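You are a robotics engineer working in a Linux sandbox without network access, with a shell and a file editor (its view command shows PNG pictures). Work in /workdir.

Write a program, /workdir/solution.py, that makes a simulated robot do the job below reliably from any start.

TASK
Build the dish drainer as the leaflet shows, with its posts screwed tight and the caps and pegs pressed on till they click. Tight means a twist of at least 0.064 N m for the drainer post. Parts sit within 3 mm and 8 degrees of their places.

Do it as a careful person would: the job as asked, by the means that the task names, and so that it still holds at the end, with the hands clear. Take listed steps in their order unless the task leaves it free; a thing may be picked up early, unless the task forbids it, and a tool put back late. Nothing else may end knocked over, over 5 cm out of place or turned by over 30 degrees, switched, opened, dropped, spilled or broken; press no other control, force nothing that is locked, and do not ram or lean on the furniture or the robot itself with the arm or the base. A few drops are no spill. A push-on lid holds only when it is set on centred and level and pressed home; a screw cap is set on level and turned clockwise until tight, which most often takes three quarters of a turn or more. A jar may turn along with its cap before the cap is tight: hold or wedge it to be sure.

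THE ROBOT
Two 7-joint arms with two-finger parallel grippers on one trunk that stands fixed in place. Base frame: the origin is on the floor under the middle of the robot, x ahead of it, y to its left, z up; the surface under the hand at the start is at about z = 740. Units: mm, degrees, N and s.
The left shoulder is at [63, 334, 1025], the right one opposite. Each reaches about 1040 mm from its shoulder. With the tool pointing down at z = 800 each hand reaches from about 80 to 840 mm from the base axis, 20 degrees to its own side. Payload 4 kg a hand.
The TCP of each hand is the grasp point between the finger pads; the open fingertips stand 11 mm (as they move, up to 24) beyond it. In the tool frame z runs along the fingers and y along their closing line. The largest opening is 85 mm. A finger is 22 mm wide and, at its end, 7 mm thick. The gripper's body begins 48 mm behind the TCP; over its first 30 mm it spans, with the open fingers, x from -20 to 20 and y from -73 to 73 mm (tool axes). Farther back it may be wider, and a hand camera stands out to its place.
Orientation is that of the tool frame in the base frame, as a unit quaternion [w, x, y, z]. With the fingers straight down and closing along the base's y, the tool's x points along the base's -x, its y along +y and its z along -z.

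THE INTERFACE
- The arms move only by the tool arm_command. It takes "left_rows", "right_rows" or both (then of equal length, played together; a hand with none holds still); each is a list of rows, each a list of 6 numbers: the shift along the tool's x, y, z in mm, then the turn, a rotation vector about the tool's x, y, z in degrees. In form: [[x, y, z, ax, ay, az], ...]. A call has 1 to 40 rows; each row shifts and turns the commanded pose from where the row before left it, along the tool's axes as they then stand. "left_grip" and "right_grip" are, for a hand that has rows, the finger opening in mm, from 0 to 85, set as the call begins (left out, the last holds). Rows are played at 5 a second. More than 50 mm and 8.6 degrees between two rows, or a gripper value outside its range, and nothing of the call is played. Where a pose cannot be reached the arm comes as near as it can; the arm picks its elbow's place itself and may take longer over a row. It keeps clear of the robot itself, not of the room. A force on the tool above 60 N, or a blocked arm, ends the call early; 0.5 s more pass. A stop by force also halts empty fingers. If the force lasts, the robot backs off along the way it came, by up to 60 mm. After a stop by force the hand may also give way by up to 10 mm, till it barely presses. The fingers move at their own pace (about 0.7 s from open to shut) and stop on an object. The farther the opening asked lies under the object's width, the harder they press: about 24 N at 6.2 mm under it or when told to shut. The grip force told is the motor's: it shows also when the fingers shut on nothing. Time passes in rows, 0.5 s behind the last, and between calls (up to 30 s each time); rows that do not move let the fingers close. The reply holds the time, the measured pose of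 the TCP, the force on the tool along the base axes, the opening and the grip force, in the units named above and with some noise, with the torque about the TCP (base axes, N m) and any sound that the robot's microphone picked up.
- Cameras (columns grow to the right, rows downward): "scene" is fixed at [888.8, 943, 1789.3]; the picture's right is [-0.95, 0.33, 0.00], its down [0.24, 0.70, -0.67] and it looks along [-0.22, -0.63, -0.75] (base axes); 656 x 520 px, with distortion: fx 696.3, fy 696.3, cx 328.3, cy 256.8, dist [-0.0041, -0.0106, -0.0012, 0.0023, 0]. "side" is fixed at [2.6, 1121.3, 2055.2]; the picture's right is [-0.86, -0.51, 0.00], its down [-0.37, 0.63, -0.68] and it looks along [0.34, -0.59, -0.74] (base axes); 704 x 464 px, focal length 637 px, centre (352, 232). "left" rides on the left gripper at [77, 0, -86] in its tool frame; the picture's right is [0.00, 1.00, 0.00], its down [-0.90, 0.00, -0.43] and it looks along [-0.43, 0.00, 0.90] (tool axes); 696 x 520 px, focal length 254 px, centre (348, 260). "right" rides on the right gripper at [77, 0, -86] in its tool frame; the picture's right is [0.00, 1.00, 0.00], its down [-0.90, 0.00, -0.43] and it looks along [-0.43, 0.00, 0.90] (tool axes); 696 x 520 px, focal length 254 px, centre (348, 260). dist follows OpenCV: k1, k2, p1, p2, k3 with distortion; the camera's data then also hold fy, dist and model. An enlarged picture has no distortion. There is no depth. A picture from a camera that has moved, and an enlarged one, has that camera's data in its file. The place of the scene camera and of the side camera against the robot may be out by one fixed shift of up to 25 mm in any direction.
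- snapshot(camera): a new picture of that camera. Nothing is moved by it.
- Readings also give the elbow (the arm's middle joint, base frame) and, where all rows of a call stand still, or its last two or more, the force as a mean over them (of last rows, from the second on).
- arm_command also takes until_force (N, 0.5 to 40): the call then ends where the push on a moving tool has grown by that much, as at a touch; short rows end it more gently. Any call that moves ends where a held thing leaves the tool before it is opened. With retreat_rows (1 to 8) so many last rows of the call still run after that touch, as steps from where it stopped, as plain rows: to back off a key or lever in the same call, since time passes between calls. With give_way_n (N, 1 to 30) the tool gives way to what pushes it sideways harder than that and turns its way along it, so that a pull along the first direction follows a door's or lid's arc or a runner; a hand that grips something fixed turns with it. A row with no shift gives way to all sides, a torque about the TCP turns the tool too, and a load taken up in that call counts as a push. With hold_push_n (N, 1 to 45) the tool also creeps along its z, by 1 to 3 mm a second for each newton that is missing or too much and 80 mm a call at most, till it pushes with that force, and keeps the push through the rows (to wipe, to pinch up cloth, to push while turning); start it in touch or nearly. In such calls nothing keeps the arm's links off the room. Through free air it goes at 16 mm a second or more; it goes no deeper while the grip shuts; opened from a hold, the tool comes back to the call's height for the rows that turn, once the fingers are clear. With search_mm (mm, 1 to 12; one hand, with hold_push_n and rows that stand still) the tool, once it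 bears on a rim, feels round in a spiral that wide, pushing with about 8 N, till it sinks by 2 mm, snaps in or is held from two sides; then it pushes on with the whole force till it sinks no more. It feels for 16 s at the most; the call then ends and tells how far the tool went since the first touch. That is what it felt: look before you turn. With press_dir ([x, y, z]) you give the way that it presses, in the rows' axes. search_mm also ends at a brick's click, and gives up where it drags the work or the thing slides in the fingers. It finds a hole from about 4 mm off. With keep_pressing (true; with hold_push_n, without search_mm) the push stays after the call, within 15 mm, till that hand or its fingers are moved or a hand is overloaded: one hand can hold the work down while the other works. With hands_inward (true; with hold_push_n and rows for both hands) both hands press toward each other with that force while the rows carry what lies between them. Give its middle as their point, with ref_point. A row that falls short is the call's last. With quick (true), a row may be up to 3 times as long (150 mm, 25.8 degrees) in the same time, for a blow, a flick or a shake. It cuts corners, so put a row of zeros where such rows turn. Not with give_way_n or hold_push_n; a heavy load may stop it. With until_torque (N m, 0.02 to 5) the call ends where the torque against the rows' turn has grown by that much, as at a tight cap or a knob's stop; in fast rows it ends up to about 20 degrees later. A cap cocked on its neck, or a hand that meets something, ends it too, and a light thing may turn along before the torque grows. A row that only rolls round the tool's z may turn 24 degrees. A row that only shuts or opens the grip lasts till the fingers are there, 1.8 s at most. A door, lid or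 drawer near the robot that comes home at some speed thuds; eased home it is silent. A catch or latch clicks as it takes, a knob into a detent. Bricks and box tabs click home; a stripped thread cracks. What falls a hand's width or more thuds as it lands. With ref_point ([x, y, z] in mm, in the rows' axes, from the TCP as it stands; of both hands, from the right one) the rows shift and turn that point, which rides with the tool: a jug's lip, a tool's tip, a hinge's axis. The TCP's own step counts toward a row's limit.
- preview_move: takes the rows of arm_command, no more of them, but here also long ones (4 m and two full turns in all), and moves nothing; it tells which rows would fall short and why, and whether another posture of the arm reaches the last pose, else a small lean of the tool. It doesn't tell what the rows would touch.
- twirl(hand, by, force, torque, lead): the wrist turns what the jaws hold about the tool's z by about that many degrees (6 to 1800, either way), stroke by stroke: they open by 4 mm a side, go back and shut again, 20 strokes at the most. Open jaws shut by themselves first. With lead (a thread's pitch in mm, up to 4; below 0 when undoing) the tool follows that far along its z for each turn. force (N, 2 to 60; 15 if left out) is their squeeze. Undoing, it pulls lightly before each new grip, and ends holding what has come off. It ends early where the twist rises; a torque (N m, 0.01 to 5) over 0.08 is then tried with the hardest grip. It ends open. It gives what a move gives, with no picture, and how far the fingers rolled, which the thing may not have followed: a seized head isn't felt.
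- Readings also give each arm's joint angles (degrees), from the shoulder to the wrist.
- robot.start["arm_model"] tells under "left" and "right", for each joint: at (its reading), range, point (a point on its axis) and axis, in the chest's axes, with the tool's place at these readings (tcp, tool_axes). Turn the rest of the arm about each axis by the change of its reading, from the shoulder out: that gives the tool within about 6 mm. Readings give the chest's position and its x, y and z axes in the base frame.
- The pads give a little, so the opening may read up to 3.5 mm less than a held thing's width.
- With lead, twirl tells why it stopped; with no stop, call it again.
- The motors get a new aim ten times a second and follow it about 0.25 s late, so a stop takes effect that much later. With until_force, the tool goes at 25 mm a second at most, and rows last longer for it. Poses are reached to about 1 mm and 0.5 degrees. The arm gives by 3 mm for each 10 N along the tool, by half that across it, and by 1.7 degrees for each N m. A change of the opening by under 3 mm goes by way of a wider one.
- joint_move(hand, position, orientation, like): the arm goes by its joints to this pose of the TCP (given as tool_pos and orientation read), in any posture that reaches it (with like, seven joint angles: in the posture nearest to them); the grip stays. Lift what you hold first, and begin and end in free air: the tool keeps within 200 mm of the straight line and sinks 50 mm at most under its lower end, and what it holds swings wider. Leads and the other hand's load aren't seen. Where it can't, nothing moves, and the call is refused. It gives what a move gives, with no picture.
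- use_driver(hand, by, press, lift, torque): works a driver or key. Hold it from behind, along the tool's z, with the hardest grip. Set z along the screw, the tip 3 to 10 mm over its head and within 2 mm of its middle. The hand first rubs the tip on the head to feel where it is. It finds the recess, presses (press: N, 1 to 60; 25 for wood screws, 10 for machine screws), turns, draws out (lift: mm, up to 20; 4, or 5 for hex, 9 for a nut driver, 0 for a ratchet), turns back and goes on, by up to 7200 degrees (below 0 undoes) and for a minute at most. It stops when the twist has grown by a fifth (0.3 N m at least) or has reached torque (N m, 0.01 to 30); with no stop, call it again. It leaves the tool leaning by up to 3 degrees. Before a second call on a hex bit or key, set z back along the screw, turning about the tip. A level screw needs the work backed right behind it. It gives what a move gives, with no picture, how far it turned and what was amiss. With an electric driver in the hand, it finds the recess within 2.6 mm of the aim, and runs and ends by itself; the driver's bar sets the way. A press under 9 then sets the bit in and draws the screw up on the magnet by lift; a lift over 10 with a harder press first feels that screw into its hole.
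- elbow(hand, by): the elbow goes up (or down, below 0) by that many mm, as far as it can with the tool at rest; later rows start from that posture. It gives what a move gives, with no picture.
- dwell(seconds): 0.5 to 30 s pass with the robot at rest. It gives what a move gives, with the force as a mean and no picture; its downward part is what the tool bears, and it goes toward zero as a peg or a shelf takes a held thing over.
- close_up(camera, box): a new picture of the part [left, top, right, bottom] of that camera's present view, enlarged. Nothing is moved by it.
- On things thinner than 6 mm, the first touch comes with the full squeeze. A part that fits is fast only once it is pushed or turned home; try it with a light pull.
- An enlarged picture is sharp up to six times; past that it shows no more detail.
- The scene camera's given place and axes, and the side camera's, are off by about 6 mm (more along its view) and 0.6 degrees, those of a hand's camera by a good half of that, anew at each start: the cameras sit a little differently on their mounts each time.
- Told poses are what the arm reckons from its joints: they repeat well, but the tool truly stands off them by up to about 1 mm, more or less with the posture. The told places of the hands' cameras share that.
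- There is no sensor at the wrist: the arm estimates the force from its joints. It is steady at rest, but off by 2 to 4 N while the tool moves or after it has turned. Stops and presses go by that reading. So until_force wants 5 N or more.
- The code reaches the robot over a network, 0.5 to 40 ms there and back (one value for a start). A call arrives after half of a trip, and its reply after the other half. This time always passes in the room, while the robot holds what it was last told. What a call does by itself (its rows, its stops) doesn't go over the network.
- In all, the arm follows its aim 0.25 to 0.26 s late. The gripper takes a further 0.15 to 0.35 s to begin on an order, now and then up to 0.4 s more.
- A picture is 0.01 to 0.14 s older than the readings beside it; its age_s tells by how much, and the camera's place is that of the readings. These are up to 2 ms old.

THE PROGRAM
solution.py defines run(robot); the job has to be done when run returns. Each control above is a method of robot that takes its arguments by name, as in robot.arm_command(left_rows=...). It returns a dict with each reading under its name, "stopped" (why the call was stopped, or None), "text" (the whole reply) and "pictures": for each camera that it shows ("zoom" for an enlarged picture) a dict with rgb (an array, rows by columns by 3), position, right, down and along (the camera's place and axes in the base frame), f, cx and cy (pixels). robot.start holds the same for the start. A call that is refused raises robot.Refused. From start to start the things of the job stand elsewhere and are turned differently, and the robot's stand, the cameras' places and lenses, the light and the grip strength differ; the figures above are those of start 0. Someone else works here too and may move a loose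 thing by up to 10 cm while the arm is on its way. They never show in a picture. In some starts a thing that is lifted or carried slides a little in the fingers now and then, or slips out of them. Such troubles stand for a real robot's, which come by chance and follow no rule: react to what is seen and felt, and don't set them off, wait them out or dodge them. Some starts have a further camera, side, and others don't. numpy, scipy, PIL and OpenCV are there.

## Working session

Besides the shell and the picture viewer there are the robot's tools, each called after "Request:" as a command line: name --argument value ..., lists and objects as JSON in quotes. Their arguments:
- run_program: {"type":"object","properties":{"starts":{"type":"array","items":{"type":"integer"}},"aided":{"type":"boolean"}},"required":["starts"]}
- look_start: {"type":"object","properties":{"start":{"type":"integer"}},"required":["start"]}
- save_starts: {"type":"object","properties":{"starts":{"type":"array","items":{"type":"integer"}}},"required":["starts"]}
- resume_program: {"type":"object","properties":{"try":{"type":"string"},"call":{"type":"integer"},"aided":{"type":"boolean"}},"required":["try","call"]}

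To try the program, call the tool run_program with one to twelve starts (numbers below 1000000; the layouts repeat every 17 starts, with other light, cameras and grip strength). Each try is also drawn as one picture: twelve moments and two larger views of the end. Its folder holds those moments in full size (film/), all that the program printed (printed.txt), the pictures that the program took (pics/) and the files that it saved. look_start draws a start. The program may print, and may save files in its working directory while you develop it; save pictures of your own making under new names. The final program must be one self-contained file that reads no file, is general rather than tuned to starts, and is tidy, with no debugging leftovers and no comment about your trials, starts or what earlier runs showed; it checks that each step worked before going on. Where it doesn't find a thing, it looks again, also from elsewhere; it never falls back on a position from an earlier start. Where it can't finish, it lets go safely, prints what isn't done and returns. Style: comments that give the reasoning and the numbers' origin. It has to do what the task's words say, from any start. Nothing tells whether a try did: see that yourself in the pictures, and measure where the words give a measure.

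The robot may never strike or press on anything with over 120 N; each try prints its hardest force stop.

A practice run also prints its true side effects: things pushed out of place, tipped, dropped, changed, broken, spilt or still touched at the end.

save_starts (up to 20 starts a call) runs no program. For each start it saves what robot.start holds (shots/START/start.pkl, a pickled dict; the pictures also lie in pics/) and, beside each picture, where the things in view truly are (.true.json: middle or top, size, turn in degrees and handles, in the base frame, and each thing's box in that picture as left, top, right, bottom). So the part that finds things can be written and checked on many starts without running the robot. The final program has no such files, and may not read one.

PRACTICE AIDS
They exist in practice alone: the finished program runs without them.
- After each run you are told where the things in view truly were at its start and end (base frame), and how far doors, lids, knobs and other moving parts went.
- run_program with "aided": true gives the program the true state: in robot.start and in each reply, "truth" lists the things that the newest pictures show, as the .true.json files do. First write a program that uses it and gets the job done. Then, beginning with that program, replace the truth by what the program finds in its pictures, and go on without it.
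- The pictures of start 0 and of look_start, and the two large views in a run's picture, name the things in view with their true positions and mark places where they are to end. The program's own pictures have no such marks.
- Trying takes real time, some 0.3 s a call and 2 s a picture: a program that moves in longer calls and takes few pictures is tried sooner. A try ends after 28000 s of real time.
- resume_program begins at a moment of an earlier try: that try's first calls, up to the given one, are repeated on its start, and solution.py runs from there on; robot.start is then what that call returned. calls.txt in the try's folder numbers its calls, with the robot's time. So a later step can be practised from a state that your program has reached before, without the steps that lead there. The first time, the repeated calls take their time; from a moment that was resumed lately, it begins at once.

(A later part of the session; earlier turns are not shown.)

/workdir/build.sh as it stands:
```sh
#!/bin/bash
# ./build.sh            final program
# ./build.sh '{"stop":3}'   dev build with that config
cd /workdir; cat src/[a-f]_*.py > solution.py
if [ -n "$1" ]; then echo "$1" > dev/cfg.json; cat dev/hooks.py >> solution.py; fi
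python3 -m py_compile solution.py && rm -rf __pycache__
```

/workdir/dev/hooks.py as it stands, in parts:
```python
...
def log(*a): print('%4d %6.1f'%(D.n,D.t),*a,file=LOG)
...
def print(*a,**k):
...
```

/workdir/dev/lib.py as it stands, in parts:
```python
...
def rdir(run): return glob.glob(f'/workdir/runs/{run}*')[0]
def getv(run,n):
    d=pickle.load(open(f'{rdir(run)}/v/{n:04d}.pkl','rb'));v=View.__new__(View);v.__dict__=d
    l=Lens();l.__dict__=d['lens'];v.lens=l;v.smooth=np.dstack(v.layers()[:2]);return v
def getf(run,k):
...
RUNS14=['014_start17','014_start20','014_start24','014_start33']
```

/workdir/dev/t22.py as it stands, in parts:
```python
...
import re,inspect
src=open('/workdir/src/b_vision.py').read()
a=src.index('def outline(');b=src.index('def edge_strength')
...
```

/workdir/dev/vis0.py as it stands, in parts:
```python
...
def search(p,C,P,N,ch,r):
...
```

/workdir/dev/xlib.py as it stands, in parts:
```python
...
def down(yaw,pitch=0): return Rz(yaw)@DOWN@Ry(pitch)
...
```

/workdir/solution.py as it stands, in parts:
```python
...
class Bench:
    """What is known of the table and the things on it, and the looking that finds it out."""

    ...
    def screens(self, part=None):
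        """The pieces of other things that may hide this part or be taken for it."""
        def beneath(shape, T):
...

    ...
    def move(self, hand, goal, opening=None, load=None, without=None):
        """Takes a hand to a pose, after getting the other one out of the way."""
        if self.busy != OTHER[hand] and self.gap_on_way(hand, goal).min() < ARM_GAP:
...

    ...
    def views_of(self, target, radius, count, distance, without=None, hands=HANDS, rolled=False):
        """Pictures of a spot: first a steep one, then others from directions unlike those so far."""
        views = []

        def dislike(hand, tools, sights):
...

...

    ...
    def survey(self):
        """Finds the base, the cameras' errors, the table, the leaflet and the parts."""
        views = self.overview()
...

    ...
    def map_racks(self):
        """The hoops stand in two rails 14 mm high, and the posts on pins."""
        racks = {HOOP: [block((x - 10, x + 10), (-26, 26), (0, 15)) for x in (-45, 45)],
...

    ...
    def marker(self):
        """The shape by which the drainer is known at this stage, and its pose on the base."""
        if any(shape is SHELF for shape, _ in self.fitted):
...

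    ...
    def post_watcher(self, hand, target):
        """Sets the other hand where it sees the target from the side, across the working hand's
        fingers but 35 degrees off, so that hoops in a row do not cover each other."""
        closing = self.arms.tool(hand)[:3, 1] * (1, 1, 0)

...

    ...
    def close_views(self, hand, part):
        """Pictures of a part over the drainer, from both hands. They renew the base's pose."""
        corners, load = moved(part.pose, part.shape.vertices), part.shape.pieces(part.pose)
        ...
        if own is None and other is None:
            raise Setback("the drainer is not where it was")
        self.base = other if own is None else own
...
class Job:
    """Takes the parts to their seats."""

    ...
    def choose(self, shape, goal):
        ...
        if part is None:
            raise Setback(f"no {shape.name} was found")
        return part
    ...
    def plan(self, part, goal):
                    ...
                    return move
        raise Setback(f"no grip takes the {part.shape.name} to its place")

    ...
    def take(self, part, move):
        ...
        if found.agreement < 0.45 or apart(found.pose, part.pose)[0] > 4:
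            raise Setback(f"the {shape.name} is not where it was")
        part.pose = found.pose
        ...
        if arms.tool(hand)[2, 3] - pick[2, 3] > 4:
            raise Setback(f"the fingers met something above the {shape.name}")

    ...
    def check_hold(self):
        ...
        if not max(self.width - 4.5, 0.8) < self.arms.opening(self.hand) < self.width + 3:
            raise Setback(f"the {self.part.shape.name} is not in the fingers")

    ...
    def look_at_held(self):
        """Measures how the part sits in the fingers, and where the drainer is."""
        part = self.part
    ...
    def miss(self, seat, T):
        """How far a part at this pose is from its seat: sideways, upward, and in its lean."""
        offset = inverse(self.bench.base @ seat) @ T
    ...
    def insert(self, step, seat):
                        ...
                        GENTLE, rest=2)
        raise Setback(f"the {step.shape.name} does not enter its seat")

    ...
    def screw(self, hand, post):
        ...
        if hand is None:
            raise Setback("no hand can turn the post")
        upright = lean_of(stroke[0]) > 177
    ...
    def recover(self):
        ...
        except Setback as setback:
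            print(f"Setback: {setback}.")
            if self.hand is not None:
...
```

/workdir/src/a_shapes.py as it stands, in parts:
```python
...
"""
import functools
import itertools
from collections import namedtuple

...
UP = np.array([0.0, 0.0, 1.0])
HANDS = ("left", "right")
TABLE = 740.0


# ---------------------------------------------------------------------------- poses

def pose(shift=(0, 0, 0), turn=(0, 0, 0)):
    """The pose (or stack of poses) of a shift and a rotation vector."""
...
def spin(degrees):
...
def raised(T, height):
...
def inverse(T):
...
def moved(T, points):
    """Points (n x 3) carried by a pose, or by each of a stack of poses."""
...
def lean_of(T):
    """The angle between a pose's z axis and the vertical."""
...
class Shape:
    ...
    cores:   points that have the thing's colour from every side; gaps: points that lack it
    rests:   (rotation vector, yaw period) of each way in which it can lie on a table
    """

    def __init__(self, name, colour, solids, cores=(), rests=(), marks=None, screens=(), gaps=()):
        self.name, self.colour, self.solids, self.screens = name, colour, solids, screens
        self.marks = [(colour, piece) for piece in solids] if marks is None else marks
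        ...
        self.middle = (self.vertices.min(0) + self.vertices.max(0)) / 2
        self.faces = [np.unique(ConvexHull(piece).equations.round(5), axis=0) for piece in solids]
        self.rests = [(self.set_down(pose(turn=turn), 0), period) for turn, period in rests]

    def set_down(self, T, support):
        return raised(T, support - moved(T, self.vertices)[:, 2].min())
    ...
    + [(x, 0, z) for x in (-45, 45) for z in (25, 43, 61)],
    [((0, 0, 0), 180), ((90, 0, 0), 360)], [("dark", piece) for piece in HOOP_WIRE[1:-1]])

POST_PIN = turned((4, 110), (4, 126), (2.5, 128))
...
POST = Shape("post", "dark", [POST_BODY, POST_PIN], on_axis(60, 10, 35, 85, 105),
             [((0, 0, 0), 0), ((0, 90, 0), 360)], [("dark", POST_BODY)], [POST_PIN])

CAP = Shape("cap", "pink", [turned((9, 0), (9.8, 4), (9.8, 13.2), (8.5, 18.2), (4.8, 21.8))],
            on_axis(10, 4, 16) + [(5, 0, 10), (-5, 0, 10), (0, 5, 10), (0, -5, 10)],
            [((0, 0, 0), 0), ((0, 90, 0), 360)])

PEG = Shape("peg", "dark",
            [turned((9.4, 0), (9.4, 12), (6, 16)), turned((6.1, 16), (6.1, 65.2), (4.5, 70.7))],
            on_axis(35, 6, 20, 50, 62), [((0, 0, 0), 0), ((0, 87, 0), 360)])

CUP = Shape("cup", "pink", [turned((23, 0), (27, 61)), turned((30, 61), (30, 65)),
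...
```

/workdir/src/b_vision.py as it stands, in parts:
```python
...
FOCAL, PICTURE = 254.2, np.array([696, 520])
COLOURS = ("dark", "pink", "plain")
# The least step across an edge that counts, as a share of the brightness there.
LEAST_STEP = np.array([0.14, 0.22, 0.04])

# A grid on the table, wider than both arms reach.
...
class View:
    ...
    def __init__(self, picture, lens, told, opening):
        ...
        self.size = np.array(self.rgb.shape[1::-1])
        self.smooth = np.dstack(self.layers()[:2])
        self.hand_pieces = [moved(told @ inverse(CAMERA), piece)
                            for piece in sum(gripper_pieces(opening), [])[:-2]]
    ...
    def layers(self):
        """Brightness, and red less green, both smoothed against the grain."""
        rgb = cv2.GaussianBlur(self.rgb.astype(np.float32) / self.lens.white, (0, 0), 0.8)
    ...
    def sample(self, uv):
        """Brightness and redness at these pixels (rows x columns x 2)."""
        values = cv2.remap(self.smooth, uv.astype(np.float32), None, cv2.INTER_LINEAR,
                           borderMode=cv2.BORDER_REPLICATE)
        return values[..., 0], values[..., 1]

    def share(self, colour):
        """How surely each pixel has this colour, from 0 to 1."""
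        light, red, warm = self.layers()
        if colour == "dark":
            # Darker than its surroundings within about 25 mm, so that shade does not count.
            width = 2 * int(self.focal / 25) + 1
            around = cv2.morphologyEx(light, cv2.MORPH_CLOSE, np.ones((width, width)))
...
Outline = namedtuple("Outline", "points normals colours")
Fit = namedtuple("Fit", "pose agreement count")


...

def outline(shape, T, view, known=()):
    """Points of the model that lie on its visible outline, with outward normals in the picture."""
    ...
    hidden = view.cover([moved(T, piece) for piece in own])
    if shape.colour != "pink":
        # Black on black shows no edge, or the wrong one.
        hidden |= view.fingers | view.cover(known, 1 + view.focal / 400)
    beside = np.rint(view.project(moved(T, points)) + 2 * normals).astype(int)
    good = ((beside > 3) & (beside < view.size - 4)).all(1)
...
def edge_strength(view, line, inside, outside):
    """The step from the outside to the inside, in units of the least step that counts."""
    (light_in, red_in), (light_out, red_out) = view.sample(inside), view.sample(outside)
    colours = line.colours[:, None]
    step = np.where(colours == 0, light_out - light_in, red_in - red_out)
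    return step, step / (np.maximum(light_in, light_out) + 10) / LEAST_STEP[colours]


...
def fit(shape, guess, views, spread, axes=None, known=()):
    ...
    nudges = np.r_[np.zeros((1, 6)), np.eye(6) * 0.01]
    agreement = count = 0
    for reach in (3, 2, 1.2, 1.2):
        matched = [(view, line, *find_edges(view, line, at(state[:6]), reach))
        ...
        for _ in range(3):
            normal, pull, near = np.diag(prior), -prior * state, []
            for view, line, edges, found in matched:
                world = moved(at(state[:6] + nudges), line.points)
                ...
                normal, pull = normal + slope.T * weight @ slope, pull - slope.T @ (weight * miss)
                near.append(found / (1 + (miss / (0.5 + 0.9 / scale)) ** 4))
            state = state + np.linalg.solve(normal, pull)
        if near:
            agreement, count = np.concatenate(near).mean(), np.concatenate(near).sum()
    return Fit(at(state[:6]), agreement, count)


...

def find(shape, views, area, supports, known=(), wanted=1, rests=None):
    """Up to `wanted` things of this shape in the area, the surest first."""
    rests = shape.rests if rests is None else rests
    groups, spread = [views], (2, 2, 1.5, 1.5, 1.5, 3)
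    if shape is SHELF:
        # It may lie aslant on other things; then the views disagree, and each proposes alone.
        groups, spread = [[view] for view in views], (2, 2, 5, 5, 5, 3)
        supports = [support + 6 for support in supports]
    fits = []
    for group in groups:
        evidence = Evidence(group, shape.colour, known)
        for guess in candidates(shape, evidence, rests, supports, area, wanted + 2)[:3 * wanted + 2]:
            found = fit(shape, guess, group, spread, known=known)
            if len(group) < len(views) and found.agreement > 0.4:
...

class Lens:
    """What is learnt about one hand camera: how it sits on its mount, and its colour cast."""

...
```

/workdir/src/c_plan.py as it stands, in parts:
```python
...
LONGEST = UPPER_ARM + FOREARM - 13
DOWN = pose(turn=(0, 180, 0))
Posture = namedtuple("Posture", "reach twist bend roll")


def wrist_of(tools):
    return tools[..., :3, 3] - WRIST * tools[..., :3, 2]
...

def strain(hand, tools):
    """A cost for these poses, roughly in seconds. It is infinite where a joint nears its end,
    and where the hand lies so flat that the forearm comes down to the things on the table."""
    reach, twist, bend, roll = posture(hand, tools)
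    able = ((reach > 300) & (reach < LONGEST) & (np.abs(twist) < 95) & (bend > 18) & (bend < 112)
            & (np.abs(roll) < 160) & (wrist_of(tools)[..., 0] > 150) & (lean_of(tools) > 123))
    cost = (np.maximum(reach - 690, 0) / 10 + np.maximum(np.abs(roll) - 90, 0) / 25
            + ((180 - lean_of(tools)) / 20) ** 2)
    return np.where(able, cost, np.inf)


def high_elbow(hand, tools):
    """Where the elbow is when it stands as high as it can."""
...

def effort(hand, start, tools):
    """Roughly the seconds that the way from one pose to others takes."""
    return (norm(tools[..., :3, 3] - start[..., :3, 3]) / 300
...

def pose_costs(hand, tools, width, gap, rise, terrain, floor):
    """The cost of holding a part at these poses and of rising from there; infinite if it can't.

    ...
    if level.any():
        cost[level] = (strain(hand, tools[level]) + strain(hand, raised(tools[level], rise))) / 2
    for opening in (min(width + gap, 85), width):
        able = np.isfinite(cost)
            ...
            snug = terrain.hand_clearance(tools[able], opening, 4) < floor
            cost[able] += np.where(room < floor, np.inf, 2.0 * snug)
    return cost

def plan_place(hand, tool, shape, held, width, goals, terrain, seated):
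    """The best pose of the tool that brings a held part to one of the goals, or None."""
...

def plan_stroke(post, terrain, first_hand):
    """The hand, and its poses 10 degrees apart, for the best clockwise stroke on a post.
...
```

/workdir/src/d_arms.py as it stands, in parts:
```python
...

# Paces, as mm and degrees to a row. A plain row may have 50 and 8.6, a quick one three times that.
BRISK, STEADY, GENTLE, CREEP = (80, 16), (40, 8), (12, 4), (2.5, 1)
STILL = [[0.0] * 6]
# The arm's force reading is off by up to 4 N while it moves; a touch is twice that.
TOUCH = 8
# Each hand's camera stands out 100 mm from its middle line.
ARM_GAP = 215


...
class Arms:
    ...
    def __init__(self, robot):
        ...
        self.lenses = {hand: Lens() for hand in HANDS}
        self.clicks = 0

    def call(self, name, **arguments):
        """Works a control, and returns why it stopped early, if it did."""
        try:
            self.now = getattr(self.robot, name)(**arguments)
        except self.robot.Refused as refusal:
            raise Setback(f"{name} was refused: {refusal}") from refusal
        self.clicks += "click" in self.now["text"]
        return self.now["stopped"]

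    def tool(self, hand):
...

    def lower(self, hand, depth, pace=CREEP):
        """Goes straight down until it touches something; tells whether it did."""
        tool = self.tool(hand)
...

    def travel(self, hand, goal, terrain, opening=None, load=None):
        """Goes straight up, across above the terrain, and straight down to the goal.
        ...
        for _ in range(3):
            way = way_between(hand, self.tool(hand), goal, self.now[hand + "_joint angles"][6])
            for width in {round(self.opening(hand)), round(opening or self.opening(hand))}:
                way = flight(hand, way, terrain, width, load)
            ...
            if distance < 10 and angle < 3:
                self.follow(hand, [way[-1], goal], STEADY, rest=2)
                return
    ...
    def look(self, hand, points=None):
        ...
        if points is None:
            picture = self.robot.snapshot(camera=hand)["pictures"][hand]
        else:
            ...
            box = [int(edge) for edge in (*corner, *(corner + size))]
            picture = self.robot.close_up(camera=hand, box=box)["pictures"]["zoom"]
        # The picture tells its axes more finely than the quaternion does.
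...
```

```bash
cd /workdir && cp -r src tmp/src_old && python3 - <<'E'
import re
def sub(path, pairs):
    s=open(path).read()
    for a,b in pairs:
        assert s.count(a)==1,(path,a,s.count(a))
        s=s.replace(a,b)
    open(path,'w').write(s)
sub('src/a_shapes.py',[
('''import functools
import itertools
''','''import contextlib
import functools
import itertools
'''),
('''TABLE = 740.0
''','''TABLE = 740.0
BOARD = TABLE + 8
# What a fallen part may lie on: table, board, tray, hoop rack, rail, and the fitted shelf.
LEVELS = TABLE + np.array([0, 8, 12, 22, 27, 132])
'''),
('''    rests:   (rotation vector, yaw period) of each way in which it can lie on a table
    """

    def __init__(self, name, colour, solids, cores=(), rests=(), marks=None, screens=(), gaps=()):
''','''    rests:   (rotation vector, yaw period) of each way in which it can stand or lie on a table
    leans:   rotation vectors of ways in which it can lean on other things after a fall
    """

    def __init__(self, name, colour, solids, cores=(), rests=(), marks=None, screens=(), gaps=(),
                 leans=()):
'''),
('''        self.faces = [np.unique''','''        self.radius = norm(self.vertices - self.middle).max()
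        self.faces = [np.unique'''),
('''for turn, period in rests]
''','''for turn, period in rests]
        self.leans = [(self.set_down(pose(turn=turn), 0), 360) for turn in leans]
'''),
('''    [((0, 0, 0), 180), ((90, 0, 0), 360)], [("dark", piece) for piece in HOOP_WIRE[1:-1]])
''','''    [((0, 0, 0), 180), ((90, 0, 0), 360)], [("dark", piece) for piece in HOOP_WIRE[1:-1]],
    leans=[(0, 9, 0)] + [(tilt, 0, 0) for tilt in (12, 25, 38, 51, 64, 77, 103)])
# Above a rail and well under the bar, the legs stand where their holes are, however it leans.
HOOP_ANKLES = [turned((2.85, 16), (2.85, 34)) + (x, 0, 0) for x in (-45, 45)]
'''),
('''[("dark", POST_BODY)], [POST_PIN])
''','''[("dark", POST_BODY)], [POST_PIN],
             leans=[(0, tilt, 0) for tilt in (20, 35, 50, 65, 80)])
'''),
('''            [((0, 0, 0), 0), ((0, 90, 0), 360)])

PEG''','''            [((0, 0, 0), 0), ((0, 90, 0), 360), ((180, 0, 0), 0)])

PEG'''),
('''[((0, 0, 0), 0), ((0, 87, 0), 360)])
''','''[((0, 0, 0), 0), ((0, 87, 0), 360)],
            leans=[(0, tilt, 0) for tilt in (45, 70, 105)])
'''),
])
sub('src/b_vision.py',[
('''COLOURS = ("dark", "pink", "plain")
# The least step across an edge that counts, as a share of the brightness there.
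''','''COLOURS = ("dark", "pink", "plain")
# For each, the least step across an edge that stands out from shading, as a share of the
# brightness there.
'''),
('''        self.smooth = np.dstack(self.layers()[:2])
''','''        light, red, warm = self.layers()
        # Toward the inside of a dark, a pink and a grey thing, one of these layers rises.
        self.signs = np.dstack([-light, (red - warm / 2) / (light + 12), red])
'''),
('''        """Brightness, and red less green, both smoothed against the grain."""''',
 '''        """Brightness, red less green, and red less blue, smoothed against the grain."""'''),
('''        """Brightness and redness at these pixels (rows x columns x 2)."""
        values = cv2.remap(self.smooth, uv.astype(np.float32), None, cv2.INTER_LINEAR,
                           borderMode=cv2.BORDER_REPLICATE)
        return values[..., 0], values[..., 1]
''','''        """The three signs at these pixels (rows x columns x 2)."""
        return cv2.remap(self.signs, uv.astype(np.float32), None, cv2.INTER_LINEAR,
                         borderMode=cv2.BORDER_REPLICATE)
'''),
('''Fit = namedtuple("Fit", "pose agreement count")
''','''# Of the outline's points, so many are in sight, and so many of those lie on an edge.
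Fit = namedtuple("Fit", "pose agreement seen count")
'''),
('''    if shape.colour != "pink":
        # Black on black shows no edge, or the wrong one.
        hidden |= view.fingers | view.cover(known, 1 + view.focal / 400)
''','''    if shape.colour == "pink":
        eye = view.eye[:3, 3]
        hidden |= view.cover([piece for piece in view.hand_pieces
                              if norm(piece.mean(0) - eye) < norm(shape.centre(T) - eye)], 1)
    else:
        # Black on black shows no edge, or the wrong one, whichever thing is in front.
        hidden |= view.fingers | view.cover(known, 1 + view.focal / 400)
'''),
('''    """The step from the outside to the inside, in units of the least step that counts."""
    (light_in, red_in), (light_out, red_out) = view.sample(inside), view.sample(outside)
    colours = line.colours[:, None]
    step = np.where(colours == 0, light_out - light_in, red_in - red_out)
    return step, step / (np.maximum(light_in, light_out) + 10) / LEAST_STEP[colours]
''','''    """The step from the outside to the inside, also in units of the least step that counts."""
    inside, outside, colours = view.sample(inside), view.sample(outside), line.colours[:, None]
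    step = np.take_along_axis(inside - outside, colours[..., None], 2)[..., 0]
    light = 10 - np.minimum(inside[..., 0], outside[..., 0])
    return step, step / np.where(colours == COLOURS.index("pink"), 1, light) / LEAST_STEP[colours]
'''),
('''    agreement = count = 0
''',''),
('''            normal, pull, near = np.diag(prior), -prior * state, []
''','''            normal, pull, near = np.diag(prior), -prior * state, []
'''),
('''                near.append(found / (1 + (miss / (0.5 + 0.9 / scale)) ** 4))
            state = state + np.linalg.solve(normal, pull)
        if near:
            agreement, count = np.concatenate(near).mean(), np.concatenate(near).sum()
    return Fit(at(state[:6]), agreement, count)
''','''                near.extend(found / (1 + (miss / (0.5 + 0.9 / scale)) ** 4))
            state = state + np.linalg.solve(normal, pull)
    return Fit(at(state[:6]), sum(near) / max(len(near), 1), len(near), sum(near))
'''),
('''def find(shape, views, area, supports, known=(), wanted=1, rests=None):
    """Up to `wanted` things of this shape in the area, the surest first."""
    rests = shape.rests if rests is None else rests
    groups, spread = [views], (2, 2, 1.5, 1.5, 1.5, 3)
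    if shape is SHELF:
        # It may lie aslant on other things; then the views disagree, and each proposes alone.
        groups, spread = [[view] for view in views], (2, 2, 5, 5, 5, 3)
        supports = [support + 6 for support in supports]
    fits = []
    for group in groups:
        evidence = Evidence(group, shape.colour, known)
        for guess in candidates(shape, evidence, rests, supports, area, wanted + 2)[:3 * wanted + 2]:
''','''def find(shape, views, area, known, wanted, fallen=False):
    """Up to `wanted` things of this shape in the area, the surest first.

    Unless they may have fallen, they are taken to stand upright on the table or on a board."""
    rests, supports, spread = shape.rests[:1], LEVELS[:2], (2, 2, 1.5, 1.5, 1.5, 3)
    groups, tried = [views], 3 * wanted + 6
    if fallen:
        rests, supports, spread, tried = shape.rests + shape.leans, LEVELS, (3, 3, 3, 5, 5, 4), 24
    if shape is SHELF:
        # It may lie aslant on other things; then the views disagree, and each proposes alone.
        groups, tried = [[view] for view in views], 2 * len(supports)
        supports, spread = supports + 6, (2, 2, 5, 5, 5, 3)
    fits = []
    for group in groups:
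        evidence = Evidence(group, shape.colour, known)
        for guess in candidates(shape, evidence, rests, supports, area, wanted + 5)[:tried]:
'''),
('''class Lens:
''','''def refit_cap(found, views):
    """A cap looks much the same whichever way it stands or lies, so every way is tried."""
    fits, middle = [found], pose(CAP.centre(found.pose))
    for rest, period in CAP.rests:
        for yaw in range(0, max(period, 1), 30):
            guess = middle @ spin(yaw) @ pose(-CAP.centre(rest)) @ rest
            fits.append(fit(CAP, guess, views, (1.5, 1.5, 1.5, 3, 3, 10)))
    return max(fits, key=lambda each: each.agreement)


def pin_end(T, views):
    """The pose of a lying post, end for end if the bright pin shows at its other end."""
    def contrast(end):
        total = 0
        for view in views:
            uv = view.project(moved(end, on_axis(114, 118, 122)))
            aside = np.multiply.outer((0, -1, 1), (uv[2] - uv[0])[::-1] * (1, -1))
            pin, left, right = view.sample(uv + aside[:, None]).mean(1) * (0.01, 1, 0)
            total += min(norm(pin - left), norm(pin - right))
        return total

    return max(T, T @ pose((0, 0, 110), (0, 180, 0)), key=contrast)


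class Lens:
'''),
])
E
sed -i 's/v.smooth=np.dstack(v.layers()\[:2\]);return v/resign(v);return v/' dev/lib.py
cat >> dev/lib.py <<'E'
def resign(v):
    light,red,warm=v.layers();v.signs=np.dstack([-light,(red-warm/2)/(light+12),red])
E
cat > dev/t23.py <<'E'
exec(open('/workdir/dev/lib.py').read())
import re
for run in RUNS14:
    seen=set()
    for l in open(rdir(run)+'/log.txt'):
        m=re.search(r'fit#(\d+) (examine) (cap) (\[.*?\])',l)
        if not m or m[4] in seen: continue
        seen.add(m[4]);F=getf(run,int(m[1]));V=F['views']
        f=fit(CAP,F['guess'],V,F['spread']);middle=pose(CAP.centre(f.pose));r=[]
        for rest,period in CAP.rests:
            for yaw in range(0,max(period,1),30):
                g=fit(CAP,middle@spin(yaw)@pose(-CAP.centre(rest))@rest,V,(1.5,1.5,1.5,3,3,10));r.append(g)
        print(run[-2:],m[1],'%.2f'%f.agreement,'up %.2f down %.2f'%(r[0].agreement,r[-1].agreement),'lying',np.array([g.agreement for g in r[1:-1]]))
E
python3 dev/t23.py; grep -h "SEATED\|PRINT IN" runs/014_*/log.txt | awk '{$1="";$2="";$3="";print}' | sort | awk '{k=$1" "$2; a[k]=a[k]" |"; for(i=3;i<=NF;i++) if($i!="False"&&$i!="0")a[k]=a[k]" "$i} END{for(k in a) print k,a[k]}' | sort | cut -c1-700
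```

```text
17 117 1.00 up 1.00 down 1.00 lying [0.73 0.73 0.72 0.54 0.42 0.4  0.53 0.7  0.69 0.52 0.41 0.45]
17 184 0.00 up 0.00 down 0.00 lying [0. 0. 0. 0. 0. 0. 0. 0. 0. 0. 0. 0.]
17 198 0.97 up 0.66 down 0.67 lying [0.97 0.97 0.97 0.97 0.41 0.4  0.58 0.64 0.64 0.61 0.43 0.47]
17 212 0.00 up 0.00 down 0.00 lying [0. 0. 0. 0. 0. 0. 0. 0. 0. 0. 0. 0.]
17 226 0.97 up 0.69 down 0.70 lying [0.99 0.99 0.99 0.99 0.4  0.41 0.58 0.65 0.66 0.59 0.45 0.44]
17 240 0.98 up 0.67 down 0.67 lying [0.99 0.99 0.98 0.97 0.35 0.44 0.57 0.61 0.64 0.61 0.36 0.42]
20 116 0.94 up 0.94 down 0.95 lying [0.42 0.41 0.52 0.66 0.62 0.6  0.44 0.33 0.68 0.7  0.68 0.69]
20 183 1.00 up 1.00 down 0.99 lying [0.36 0.45 0.67 0.69 0.69 0.46 0.37 0.42 0.73 0.73 0.73 0.49]
20 224 1.00 up 1.00 down 0.99 lying [0.44 0.64 0.65 0.65 0.48 0.34 0.42 0.57 0.71 0.7  0.52 0.44]
20 265 1.00 up 1.00 down 1.00 lying [0.41 0.32 0.48 0.68 0.68 0.55 0.44 0.43 0.71 0.73 0.74 0.73]
20 348 0.95 up 0.95 down 0.95 lying [0.43 0.39 0.46 0.7  0.7  0.71 0.44 0.42 0.45 0.63 0.63 0.63]
20 389 0.93 up 0.93 down 0.92 lying [0.5  0.65 0.64 0.56 0.38 0.38 0.51 0.63 0.64 0.37 0.3  0.32]
20 421 1.00 up 1.00 down 0.99 lying [0.4  0.67 0.71 0.72 0.6  0.43 0.43 0.48 0.75 0.75 0.75 0.4 ]
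20 452 1.00 up 1.00 down 1.00 lying [0.73 0.45 0.39 0.44 0.69 0.69 0.69 0.44 0.42 0.45 0.73 0.73]
24 113 0.96 up 0.97 down 0.96 lying [0.54 0.44 0.41 0.52 0.67 0.68 0.46 0.44 0.38 0.7  0.69 0.71]
24 141 0.97 up 0.97 down 0.97 lying [0.66 0.67 0.66 0.43 0.4  0.36 0.71 0.72 0.72 0.44 0.4  0.43]
24 182 0.98 up 0.98 down 0.97 lying [0.63 0.63 0.65 0.44 0.42 0.41 0.7  0.72 0.69 0.41 0.39 0.5 ]
24 223 0.97 up 0.97 down 0.96 lying [0.64 0.55 0.38 0.42 0.5  0.72 0.73 0.7  0.44 0.39 0.44 0.66]
33 117 1.00 up 1.00 down 1.00 lying [0.74 0.73 0.46 0.43 0.44 0.65 0.68 0.66 0.43 0.42 0.47 0.7 ]
33 226 0.99 up 0.99 down 0.97 lying [0.41 0.44 0.64 0.66 0.59 0.43 0.38 0.43 0.68 0.67 0.69 0.53]
33 293 0.10 up 0.09 down 0.10 lying [0.17 0.17 0.17 0.1  0.1  0.17 0.17 0.16 0.12 0.15 0.16 0.14]
33 307 0.65 up 0.58 down 0.64 lying [0.42 0.51 0.69 0.69 0.68 0.47 0.44 0.46 1.   1.   1.   0.4 ]
33 321 0.70 up 0.71 down 0.59 lying [0.49 0.43 0.72 0.71 0.72 0.5  0.47 0.45 0.99 0.99 1.   0.47]
33 335 0.99 up 0.73 down 0.56 lying [0.44 0.49 0.72 0.72 0.71 0.44 0.33 0.45 0.99 0.99 0.99 0.47]
IN cap  | [ 0.6 -0. 0.3] | [ 0.6 -2.3 0.4] | [ 0.7 -1.8 0.7] | [ 0.7 -4.1 0.9] | [ 2. -0.8 4.2] True | [ 4. -2.5 1.1] | [ 6. 1.3 29.8] True | [ 6.3 2.3 32.9] True
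IN cup  | [ 0.4 -2.2 0.3]
IN hoop  | [ 0.5 -0.9 0.2] | [ 0.8 -1.3 0.1] | [ 1.6 -1. 0.5] | [ 1.8 -1.4 0.3] | [ 1.8 -2. 0.3] | [ 2. -0.6 0.6] | [ 2. -0.8 0.5] | [ 2.1 -1.2 0.3] | [ 2.1 -1.2 0.5] | [ 2.2 -0.1 0.4] | [ 2.3 -1.3 0.4] | [ 2.4 -1.1 0.5] | [ 2.4 -2. 0.5] | [ 2.5 -0.7 0.5] | [ 2.6 -0.8 0.4] | [ 2.6 -1.8 0.6] | [ 2.7 -0.9 0.6] | [ 2.7 -1.8 0.4] | [ 2.8 -1.9 0.3] | [ 3.1 -2. 0.6] | [ 4.3 13.3 2.4] True
IN peg  | [ 0.5 -0.3 0.4] | [ 0.7 -0.2 0.4]
IN post  | [ 1.8 -1.8 0.4] | [0.2 5.4 0.1] | [0.3 4.6 0.2] | [0.4 3.1 0.2] True | [0.4 3.8 0.2] | [0.4 4.3 0.2] | [0.5 3.5 0.2] | [0.5 4.6 0.1] | [0.6 5. 0. ] | [0.6 5.3 0.3] | [0.8 3. 0.2] | [0.9 4.4 0.3] | [1. 4.3 0.3] | [1.1 3.5 0.3] | [1.1 5.5 0. ] True | [1.4 5.2 0.3]
IN shelf  | [0.3 2.2 0.2] | [0.5 1.7 0.2] | [0.6 2. 0.2] | [1. 1.4 0.2]
SEATED cap  | 0.65 [ 0.8 -0.6 0.1] | 0.79 [0.9 0.1 0.6] | 0.81 [ 0.5 -0.1 0.1] | 0.82 [ 0.8 -0.2 0.9] | 0.86 [ 0.9 -0.3 0.6]
SEATED cup  | 0.62 [ 1.7 -1.7 1. ]
SEATED hoop  | 0.89 [0.5 0.4 0.7] | 0.9 [ 0.8 -0.2 0.8] | 0.91 [ 0.1 -0.7 0.4] | 0.91 [ 0.6 -0.2 0.7] | 0.91 [ 0.9 -0.2 0.2] | 0.91 [0.6 0.1 0.2] | 0.92 [0.8 0. 2.2] | 0.92 [1. 0.2 0.8] | 0.92 [1.3 0.9 0.4] | 0.93 [ 0.1 -0.7 0.7] | 0.93 [ 0.2 -0.3 0.1] | 0.93 [ 0.4 -0.2 0.1] | 0.93 [ 0.6 -0.5 0.4] | 0.93 [ 0.6 -1. 0.2] | 0.94 [ 0.5 -0.3 3.1] | 0.94 [ 0.6 -1.3 0.4] | 0.94 [ 0.7 -0.2 0.2] | 0.94 [0.6 0.8 0.4] | 0.97 [ 0.6 -0. 2.3] | 0.97 [ 0.7 -0.4 0.1]
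SEATED peg  | 0.99 [1.2 0.2 2.8] | 1.0 [0.9 0.3 2.4]
SEATED post  | 0.77 [0.6 0.6 0. ] | 0.84 [0.7 1.1 0.2] | 0.87 [0.5 2.1 0.1] | 0.88 [0.3 1.8 0.2] | 0.9 [0.1 2.3 0.3] | 0.9 [0.9 2.9 0.2] | 0.93 [0.4 0.6 0.1] | 0.94 [0.1 1.7 0.3] | 0.95 [0.2 0.9 0.1] | 0.95 [0.3 2.1 0.3] | 0.95 [0.6 0.7 0.2] | 0.96 [0.2 0.4 0.1] | 0.96 [1.2 1.2 0.2] | 0.97 [0.4 0.1 0.3] | 0.97 [0.4 1.2 0.2] | 0.97 [0.7 0.4 0.1]
SEATED shelf  | 0.95 [1.6 1.3 0.2] | 0.97 [0.7 1.7 0. ] | 0.98 [0.7 2.6 0.1] | 0.99 [0.5 1.8 0.1]
```

```bash
cd /workdir && python3 - <<'E'
def sub(path, pairs):
    s=open(path).read()
    for a,b in pairs:
        assert s.count(a)==1,(path,a,s.count(a))
        s=s.replace(a,b)
    open(path,'w').write(s)
sub('src/a_shapes.py',[('''[((0, 0, 0), 0), ((0, 90, 0), 360), ((180, 0, 0), 0)])

PEG''','''[((0, 0, 0), 0), ((0, 90, 0), 360)])

PEG''')])
sub('src/c_plan.py',[
('''DOWN = pose(turn=(0, 180, 0))
''','''DOWN = pose(turn=(0, 180, 0))
PARKED = {hand: pose((350, 450 * SIDE[hand], 1020)) @ spin(180) @ DOWN for hand in HANDS}
# The hands' middle lines keep this far apart, as each one's camera stands out 100 mm.
ARM_GAP = 215
'''),
('''def strain(hand, tools):
    """A cost for these poses, roughly in seconds. It is infinite where a joint nears its end,
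    and where the hand lies so flat that the forearm comes down to the things on the table."""
    reach, twist, bend, roll = posture(hand, tools)
    able = ((reach > 300) & (reach < LONGEST) & (np.abs(twist) < 95) & (bend > 18) & (bend < 112)
            & (np.abs(roll) < 160) & (wrist_of(tools)[..., 0] > 150) & (lean_of(tools) > 123))
    cost = (np.maximum(reach - 690, 0) / 10 + np.maximum(np.abs(roll) - 90, 0) / 25
            + ((180 - lean_of(tools)) / 20) ** 2)
    return np.where(able, cost, np.inf)


''',''),
('''def effort(hand, start, tools):
''','''def strain(hand, tools, slack=0):
    """A cost for these poses, roughly in seconds.

    It is infinite where a joint nears its end, where the other arm stands when parked, and
    where the hand lies so flat that the forearm comes down to the things on the table.
    `slack` widens these limits, in mm or degrees."""
    reach, twist, bend, roll = posture(hand, tools)
    tilt = 180 - lean_of(tools)
    excess = np.max([300 - reach, reach - LONGEST, np.abs(twist) - 95, 18 - bend, bend - 112,
                     np.abs(roll) - 160, 150 - wrist_of(tools)[:, 0], tilt - 57,
                     ARM_GAP - arm_gap(hand, tools, PARKED[OTHER[hand]])], 0)
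    cost = (np.maximum(reach - 690, 0) / 10 + np.maximum(np.abs(roll) - 90, 0) / 25
            + (tilt / 20) ** 2)
    return np.where(excess < slack, cost, np.inf)


def effort(hand, start, tools):
'''),
('''def pose_costs(hand, tools, width, gap, rise, terrain, floor):
''','''def pose_costs(hand, tools, width, gap, rise, terrain, floor, slack=0):
'''),
('''        cost[level] = (strain(hand, tools[level]) + strain(hand, raised(tools[level], rise))) / 2
''','''        cost[level] = sum(strain(hand, raised(tools[level], z), slack) for z in (0, rise)) / 2
'''),
('''np.where(room < floor, np.inf, 2.0 * snug)''','''np.where(room < floor - slack, np.inf, 2.0 * snug)'''),
])
s=open('src/c_plan.py').read()
a=s.index('def plan_place(');b=s.index('def plan_stroke(')
s=s[:a]+'''def place_costs(hand, places, width, terrain, entry, slack=0):
    """`entry` is how deep the part goes into its seat, or 0 on the table. A part in a seat
    may be let go before it is home, so there the fingers may lack some room."""
    floor = -3 if entry else 0.5
    return pose_costs(hand, places, width, LEAVE_GAP, max(entry + 25, 40), terrain, floor, slack)


def plan_place(hand, tool, shape, held, width, goals, terrain, entry):
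    """The best pose of the tool that brings a held part to one of the goals, or None.

    The part never sits in the fingers quite as planned, so the limits are a little wider."""
    places = np.concatenate([goal @ spin(GRIPS[shape][1]) for goal in goals]) @ inverse(held)
    costs = place_costs(hand, places, width, terrain, entry, 3) + 3 * effort(hand, tool, places)
    return places[costs.argmin()] if np.isfinite(costs.min()) else None


def plan_move(shape, start, goal, terrain, tools, entry, failed=()):
    """The cheapest hand and grip that take a part from its pose to the goal, or None.

    `tools` are the hands' present poses. Grasps like the `failed` ones cost more."""
    grips, turns = GRIPS[shape]
    starts, ends = upright_frame(shape, start) @ spin(turns), goal @ spin(turns)
    best = None
    for gap, hand, each in itertools.product(TAKE_GAPS, HANDS, grips):
        extra = each.cost + (TAKE_GAPS[0] - gap) / 4
        if best and extra > best.cost:
            continue
        picks, places = starts @ each.tool, ends @ each.tool
        pick_costs = pose_costs(hand, picks, each.width, gap, 70, terrain, 0.9)
        if np.isinf(pick_costs).all():
            continue
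        pick_costs += sum(6 * (apart(picks, old.pick)[1] < 18) for old in failed if old.hand == hand)
        costs = ((pick_costs + effort(hand, tools[hand], picks))[:, None]
                 + place_costs(hand, places, each.width, terrain, entry)
                 + effort(hand, picks[:, None], places) + extra).min(1)
        if costs.min() < (best.cost if best else np.inf):
            best = Move(costs.min(), hand, each, gap, picks[costs.argmin()], goal)
    return best


'''+s[b:]
open('src/c_plan.py','w').write(s)
sub('src/d_arms.py',[
('''# Each hand's camera stands out 100 mm from its middle line.
ARM_GAP = 215
''',''),
('''three times that.
''','''three times that.
# The arm is 3.3 N/mm stiff and stops 0.25 s after 60 N, so at GENTLE a blow stays under 120 N.
'''),
('''        self.clicks = 0

    def call(self, name, **arguments):
        """Works a control, and returns why it stopped early, if it did."""
        try:
            self.now = getattr(self.robot, name)(**arguments)
        except self.robot.Refused as refusal:
            raise Setback(f"{name} was refused: {refusal}") from refusal
        self.clicks += "click" in self.now["text"]
        return self.now["stopped"]
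''','''        self.clicks = 0     # parts heard to snap on, less those heard to pop off

    def ask(self, name, **arguments):
        """Works a control and listens."""
        try:
            reply = getattr(self.robot, name)(**arguments)
        except self.robot.Refused as refusal:
            raise Setback(f"{name} was refused: {refusal}") from refusal
        heard = " ".join(line for line in reply["text"].splitlines() if line.startswith("heard"))
        self.clicks += heard.count("snap") + heard.count("click") - heard.count("pop")
        return reply

    def call(self, name, **arguments):
        """Works a control that moves an arm, and returns why it stopped early, if it did."""
        self.now = self.ask(name, **arguments)
        return self.now["stopped"]
'''),
('''    def lower(self, hand, depth, pace=CREEP):
''','''    def rise(self, hand, height):
        """Goes straight up. After a push the first millimetres commanded only take that off."""
        self.settle(hand, raised(self.tool(hand), height), 4)

    def lower(self, hand, depth, pace=CREEP):
'''),
('''self.follow(hand, [way[-1], goal], STEADY, rest=2)''','''self.follow(hand, [way[-1], goal], GENTLE, rest=2)'''),
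('''self.robot.snapshot(camera=hand)["pictures"][hand]''','''self.ask("snapshot", camera=hand)["pictures"][hand]'''),
('''self.robot.close_up(camera=hand, box=box)["pictures"]["zoom"]''','''self.ask("close_up", camera=hand, box=box)["pictures"]["zoom"]'''),
('''BRISK, STEADY, GENTLE, CREEP = (80, 16), (40, 8), (12, 4), (2.5, 1)''','''BRISK, STEADY, GENTLE, SLOW, CREEP = (80, 16), (40, 8), (12, 4), (5, 1), (2.5, 1)'''),
])
E
cat > src/e_bench.py <<'E'


# ---------------------------------------------------------------------------- the bench

# The cup, the tallest thing that stands loose, ends 94 mm above the table. Ways keep above that
# everywhere, as such a thing may have been moved since it was last seen.
CRUISE = TABLE + 95
# A post on its board ends 136 mm above the table, the leaflet 262 mm.
ABOVE_PARTS, ABOVE_ALL = TABLE + 145, TABLE + 255
# Where the left hand looks first (x, y, yaw), and what it looks at next (x, y). The right hand
# does the same, mirrored, and between them they see the whole table from two sides.
STATIONS = ((430, 475, 90), (540, 285, 90), (430, 125, 270))
TARGETS = ((620, 90), (650, 430), (370, 480), (350, 180))
SHELF_SEAT = pose((89, 0, 128))
COUNTS = {POST: 4, HOOP: 5, SHELF: 1, CUP: 1, CAP: 4, PEG: 2}


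class Part:
    """A part that is not fitted yet."""

    def __init__(self, shape, T):
        self.shape, self.pose = shape, T
        self.tries, self.failed = 0, []     # how often it was chosen; grasps that missed it

    @property
    def centre(self):
        return self.shape.centre(self.pose)


def patches(mask, least):
    """The rim of each patch of a mask that has at least so many cells."""
    solid = cv2.morphologyEx(mask.astype(np.uint8), cv2.MORPH_OPEN, np.ones((5, 5)))
    rims = cv2.findContours(solid, cv2.RETR_EXTERNAL, cv2.CHAIN_APPROX_SIMPLE)[0]
    return [rim for rim in rims if cv2.contourArea(rim) > least]


def filled(rims):
    mask = np.zeros(GRID, np.uint8)
    for rim in rims:
        cv2.fillConvexPoly(mask, cv2.convexHull(rim), 1)
    return mask


def box_around(point, radius):
    return point + radius * np.r_[np.eye(3), -np.eye(3)]


def at_rest(shape, T):
    """The pose, with what the pictures leave open set by gravity: a part that is nearly upright
    stands upright, and one that nearly touches the table or a board does."""
    if shape is SHELF:
        return T
    if lean_of(T) < 3:
        T = pose(shape.centre(T)) @ spin(yaw_of(T)) @ pose(-shape.middle)
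    for support in (TABLE, BOARD):
        if abs(moved(T, shape.vertices)[:, 2].min() - support) < 2:
            return shape.set_down(T, support)
    return T


def is_bare_table(shape, T, views):
    """A shadow can have a part's outline, but inside it is as green as the table."""
    shares = [cv2.remap(view.share("table"), view.project(moved(T, shape.cores))[None]
                        .astype(np.float32), None, cv2.INTER_LINEAR) for view in views]
    return shape in (POST, PEG, CAP, CUP) and np.mean(shares) > 0.6


class Bench:
    """What is known of the table and the things on it, and the looking that finds it out."""

    def __init__(self, arms):
        self.arms = arms
        self.table = around((480, 0), 900)
        self.ground = np.full(GRID, ABOVE_ALL, np.float32)
        self.base = self.leaflet = None
        self.strayed = False    # whether the drainer was missing where it had been
        self.loose = []         # parts
        self.fitted = []        # (shape, pose on the base)
        self.busy = None        # the hand that holds something

    # -- the room

    def parts(self, shape):
        return [part for part in self.loose if part.shape is shape]

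    def things(self, without=None):
        things = [(part.shape, part.pose) for part in self.loose if part is not without]
        if self.base is not None:
            things += [(BASE, self.base)] + [(shape, self.base @ T) for shape, T in self.fitted]
        if self.leaflet is not None:
            things.append((LEAFLET, self.leaflet))
        return things

    def terrain(self, without=None, floor=0):
        return Terrain(np.maximum(self.ground, floor), self.things(without))

    def screens(self, part=None):
        """The pieces of other things that may hide this part or be taken for it."""
        height = np.inf if part is None else part.centre[2]
        return [piece for shape, T in self.things(part)
                if not (shape is BASE or shape is SHELF and T[2, 3] < height)
                for piece in shape.pieces(T)]

    def gaps_on_way(self, hand, goal):
        return arm_gap(hand, self.arms.way_to(hand, goal), self.arms.tool(OTHER[hand]))

    def move(self, hand, goal, opening=None, load=None, without=None):
        """Takes a hand to a pose, after getting the other one out of the way."""
        if self.busy != OTHER[hand] and self.gaps_on_way(hand, goal).min() < ARM_GAP:
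            self.arms.travel(OTHER[hand], PARKED[OTHER[hand]], self.terrain(floor=CRUISE))
        self.arms.travel(hand, goal, self.terrain(without, CRUISE), opening, load)

    # -- looking

    def go_and_face(self, hands, target, distance, dislike, without=None):
        """Takes the hand that can do so best to where it sees the target; returns it, or None."""
        heights, cruise = self.terrain(without).heights, self.terrain(floor=CRUISE)
        options = []
        for hand in hands:
            tools, sights = viewpoints(hand, target, distance)
            if len(tools):
                rays = target - sights[:, None] * np.arange(25.0, distance, 3)[:, None]
                hidden = (rays[..., 2] < heights[cell_of(rays)]).any(1)
                costs = (effort(hand, self.arms.tool(hand), tools) + 0.3 * strain(hand, tools)
                         + 6 * hidden + dislike(tools, sights))
                options += [(cost, hand, tool) for cost, tool in zip(costs, tools)]
        for _, hand, tool in sorted(options, key=lambda option: option[0]):
            if cruise.hand_clearance(tool, 85, 14) > 18:
                gaps = self.gaps_on_way(hand, tool)
                if self.busy != OTHER[hand] or gaps.min() >= min(ARM_GAP, gaps[0]):
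                    self.move(hand, tool, 85)
                    return hand
        return None

    def views_of(self, target, radius, count, distance, without=None, hands=HANDS, rolled=False):
        """Pictures of a spot: first a steep one, then others from directions unlike those so far.

        The table should be behind it, as a dark part doesn't show against the robot's stand."""
        views = []

        def dislike(tools, sights):
            behind = target + sights * (TABLE - 35 - target[2]) / np.minimum(sights[:, 2:], -0.1)
            cost = 3.0 * (self.table[cell_of(behind)] == 0)
            cost += 0 if views else angle_between(sights, -UP) / 8
            for view in views:
                cost += np.maximum(40 - angle_between(sights, target - view.eye[:3, 3]), 0) / 6
                if rolled:
                    cost += np.maximum(80 - apart(tools @ CAMERA, view.eye)[1], 0) / 12
            return cost

        for _ in range(count):
            hand = self.go_and_face(hands, target, distance, dislike, without)
            if hand is None:
                break
            views.append(self.arms.look(hand, box_around(target, radius)))
            hands = (hand,)
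        return views

    def overview(self):
        views = []
        for hand, (x, y, yaw) in itertools.product(HANDS, STATIONS):
            self.move(hand, pose((x, y * SIDE[hand], 1030)) @ spin(yaw * SIDE[hand]) @ DOWN, 85)
            views.append(self.arms.look(hand))
        return views

    def second_overview(self):
        return [view for hand, (x, y) in itertools.product(HANDS, TARGETS) for view in
                self.views_of(np.array([x, y * SIDE[hand], TABLE]), 500, 1, 390, hands=(hand,))]

    def look_round(self, near=None, radius=0):
        """Sets of pictures, each with the area to search: around a place, then everywhere."""
        if near is not None:
            yield (self.views_of(np.r_[near[:2], TABLE], radius, 3, 330),
                   self.table & around(near, radius + 40))
        yield self.overview(), self.table
        yield self.second_overview(), self.table

    # -- the first survey

    def survey(self):
        """Finds the base, the cameras' errors, the table, the leaflet and the parts."""
        views = []
        for more, area in self.look_round():
            views += more
            if self.find_drainer(views, area) and self.calibrate(views) and self.map_table(views):
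                break
        else:
            raise Setback("the base, the table or the leaflet was not found")
        self.ground[:] = ABOVE_PARTS
        holes = moved(self.base, HOLES).mean(0)
        closer = [view for hand in HANDS
                  for view in self.views_of(holes, 110, 3, 285, hands=(hand,), rolled=True)]
        views += self.second_overview()
        if not (self.calibrate(views + closer) and self.map_table(views)):
            raise Setback("the base or the leaflet was not seen again")
        self.loose = []
        for shape, count in COUNTS.items():
            found = find(shape, views, self.table, self.screens(), count)
            self.loose += [Part(shape, each.pose) for each in found]
        self.map_racks()
        # A part that isn't known is an obstacle that isn't known, so it is sought at once.
        for shape, count in COUNTS.items():
            for _ in range(count - len(self.parts(shape))):
                self.seek(shape, itertools.chain([(views, self.table)], self.look_round()))

    def calibrate(self, views):
        fits = [(view, fit(BASE, self.base, [view], (4, 4, 3, 0.3, 0.3, 1))) for view in views]
        sightings = [(view, each.pose) for view, each in fits if is_sure(each)]
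        if sightings:
            self.base = calibrate(sightings)
        return bool(sightings)

    def map_table(self, views):
        """Maps the green table top, the wooden boards on it, and the leaflet."""
        green = patches(Evidence(views, "table").at(TABLE) > 0.5, 2000)
        if not green:
            return False
        table = widened(filled([np.concatenate(green)]), 12)
        lattice = np.zeros_like(table)
        lattice[::5, ::5] = table[::5, ::5]
        guesses = candidates(LEAFLET, Evidence(views, "plain"), LEAFLET.rests, [TABLE], lattice, 1)
        if not guesses:
            return False
        boards = filled(patches(Evidence(views, "board").at(BOARD) * table > 0.5, 500))
        self.table = table
        self.ground = np.where(widened(boards, 2), BOARD, TABLE).astype(np.float32)
        self.leaflet = fit(LEAFLET, guesses[0], views, (6, 6, 2, 0.2, 2, 1.5)).pose
        return True

    def map_racks(self):
        """The hoops stand in two rails 14 mm high, and the posts on pins."""
        racks = {HOOP: [block((x - 10, x + 10), (-26, 26), (0, 15)) for x in (-45, 45)],
                 POST: [turned((5, 0), (5, 11))]}
        for shape, pieces in racks.items():
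            rack = Shape("rack", "plain", pieces)
            for part in self.parts(shape):
                draw_heights(self.ground, rack, rack.set_down(levelled(part.pose), BOARD))

    # -- loose parts

    def examine(self, part):
        """Looks closely at a part from two sides; tells whether it is there."""
        shape, known = part.shape, self.screens(part)
        views = self.views_of(part.centre, shape.radius + 8, 2, 215 + shape.radius / 2, part)
        if not views:
            return False
        best = fit(shape, part.pose, views, (3, 3, 3, 3, 3, 3), known=known)
        if shape is CAP:
            best = refit_cap(best, views)
        if best.agreement < 0.75:
            area = around(part.centre, shape.radius + 20)
            best = max([best] + find(shape, views, area, known, 1, fallen=True), key=merit)
        taken = any(other is shape and norm(shape.centre(T) - shape.centre(best.pose)) < 12
                    for other, T in self.things(part))
        if taken or best.agreement < 0.5 or best.count < 20 or is_bare_table(shape, best.pose, views):
            return False
        lying_post = shape is POST and 70 < lean_of(best.pose) < 110
        part.pose = at_rest(shape, pin_end(best.pose, views) if lying_post else best.pose)
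        return True

    def seek(self, shape, looks):
        """One more loose part of a kind, hinted at by these looks and then seen closely, or None."""
        for views, area in looks:
            for each in find(shape, views, area, self.screens(), 3, fallen=True) if views else ():
                part = Part(shape, each.pose)
                self.loose.append(part)
                if self.examine(part):
                    return part
                self.loose.remove(part)
        return None

    def locate(self, part):
        """The part with its pose renewed. It may have fallen, or been moved by 100 mm."""
        if self.examine(part):
            return part
        self.loose.remove(part)
        return self.seek(part.shape, self.look_round(part.centre, 120 + part.shape.radius))

    # -- the drainer

    def marker(self):
        """The shape by which the drainer is known at this stage, and its pose on the base."""
        if any(shape is SHELF for shape, _ in self.fitted):
            return SHELF, SHELF_SEAT
        firm = {HOOP: HOOP_ANKLES, POST: [POST_BODY]}
        marks = [("dark", moved(T, piece)) for shape, T in self.fitted for piece in firm[shape]]
        screens = [piece for shape, T in self.fitted for piece in shape.pieces(T)]
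        empty = BASE.marks[2 * sum(shape is HOOP for shape, _ in self.fitted):]
        return Shape("drainer", "dark", [TRAY], marks=empty + marks, screens=screens), np.eye(4)

    def find_drainer(self, views, area):
        """Looks for the drainer anywhere in the area; tells whether it was found."""
        shape, seat = self.marker()
        clue = SHELF if shape is SHELF else BASE
        # The holes look the same from both ends; the tray's outline tells which end is which.
        # The shelf doesn't tell, but a drainer that is pushed aside isn't turned round.
        middle = clue.cores.mean(0) * (1, 1, 0)
        ends = np.eye(4), pose(middle) @ spin(180) @ pose(-middle)
        fits = [fit(shape, guess @ end, [view], (4, 4, 2, 0.3, 0.3, 2)) for view in views
                for guess in candidates(clue, Evidence([view], "dark"), clue.rests,
                                        [TABLE + seat[2, 3]], area, 2) for end in ends
                if clue is BASE or apart(guess @ end, self.base)[1] < 90]
        fits = [each for each in fits if is_sure(each)]
        if fits:
            self.base, self.strayed = max(fits, key=merit).pose @ inverse(seat), False
        return bool(fits)

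    def seek_drainer(self):
        if not any(self.find_drainer(*look) for look in self.look_round(self.base[:3, 3], 300)):
            raise Setback("the drainer was not found")

    def base_in(self, view, load):
        """The base's pose as this view shows it, or None. It slides a little when worked on."""
        shape, seat = self.marker()
        known = load + [piece for part in self.loose for piece in part.shape.pieces(part.pose)]
        known += [piece for other, T in self.fitted if other in (CAP, PEG, CUP)
                  for piece in other.pieces(self.base @ T)]
        start = pose((*self.base[:2, 3], TABLE)) @ spin(yaw_of(self.base)) @ seat
        for slid in (2, 7):
            found = fit(shape, start, [view], (slid, slid, 0.4, 0.05, 0.05, slid / 3), known=known)
            if found.agreement > 0.6 and found.count > 25:
                return found.pose @ inverse(seat)
        return None

    def post_watcher(self, hand, part, target):
        """Sets the other hand where it sees the target from the side, across the working hand's
        fingers but 35 degrees off, so that hoops in a row do not cover each other."""
        closing = self.arms.tool(hand)[:3, 1] * (1, 1, 0)

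        def dislike(_, sights):
            aside = angle_between(sights * (1, 1, 0), closing)
            return (np.abs(np.minimum(aside, 180 - aside) - 35) / 12
                    + np.maximum(55 - angle_between(sights, -UP), 0) / 5)

        self.go_and_face((OTHER[hand],), target, 370, dislike, part)

    def close_views(self, hand, part):
        """Pictures of a part over the drainer, from both hands. They renew the base's pose."""
        corners, load = moved(part.pose, part.shape.vertices), part.shape.pieces(part.pose)
        shape, seat = self.marker()
        wide, near = self.arms.look(hand), self.arms.look(hand, corners)
        side = self.arms.look(OTHER[hand], np.r_[corners, moved(self.base @ seat, 0.9 * shape.vertices)])
        side.hand_pieces += wide.hand_pieces
        own, other = self.base_in(wide, load), self.base_in(side, load)
        if own is None and other is None:
            self.strayed = True
            if not self.find_drainer([wide, self.arms.look(OTHER[hand])], self.table):
                raise Setback("the drainer is not where it was")
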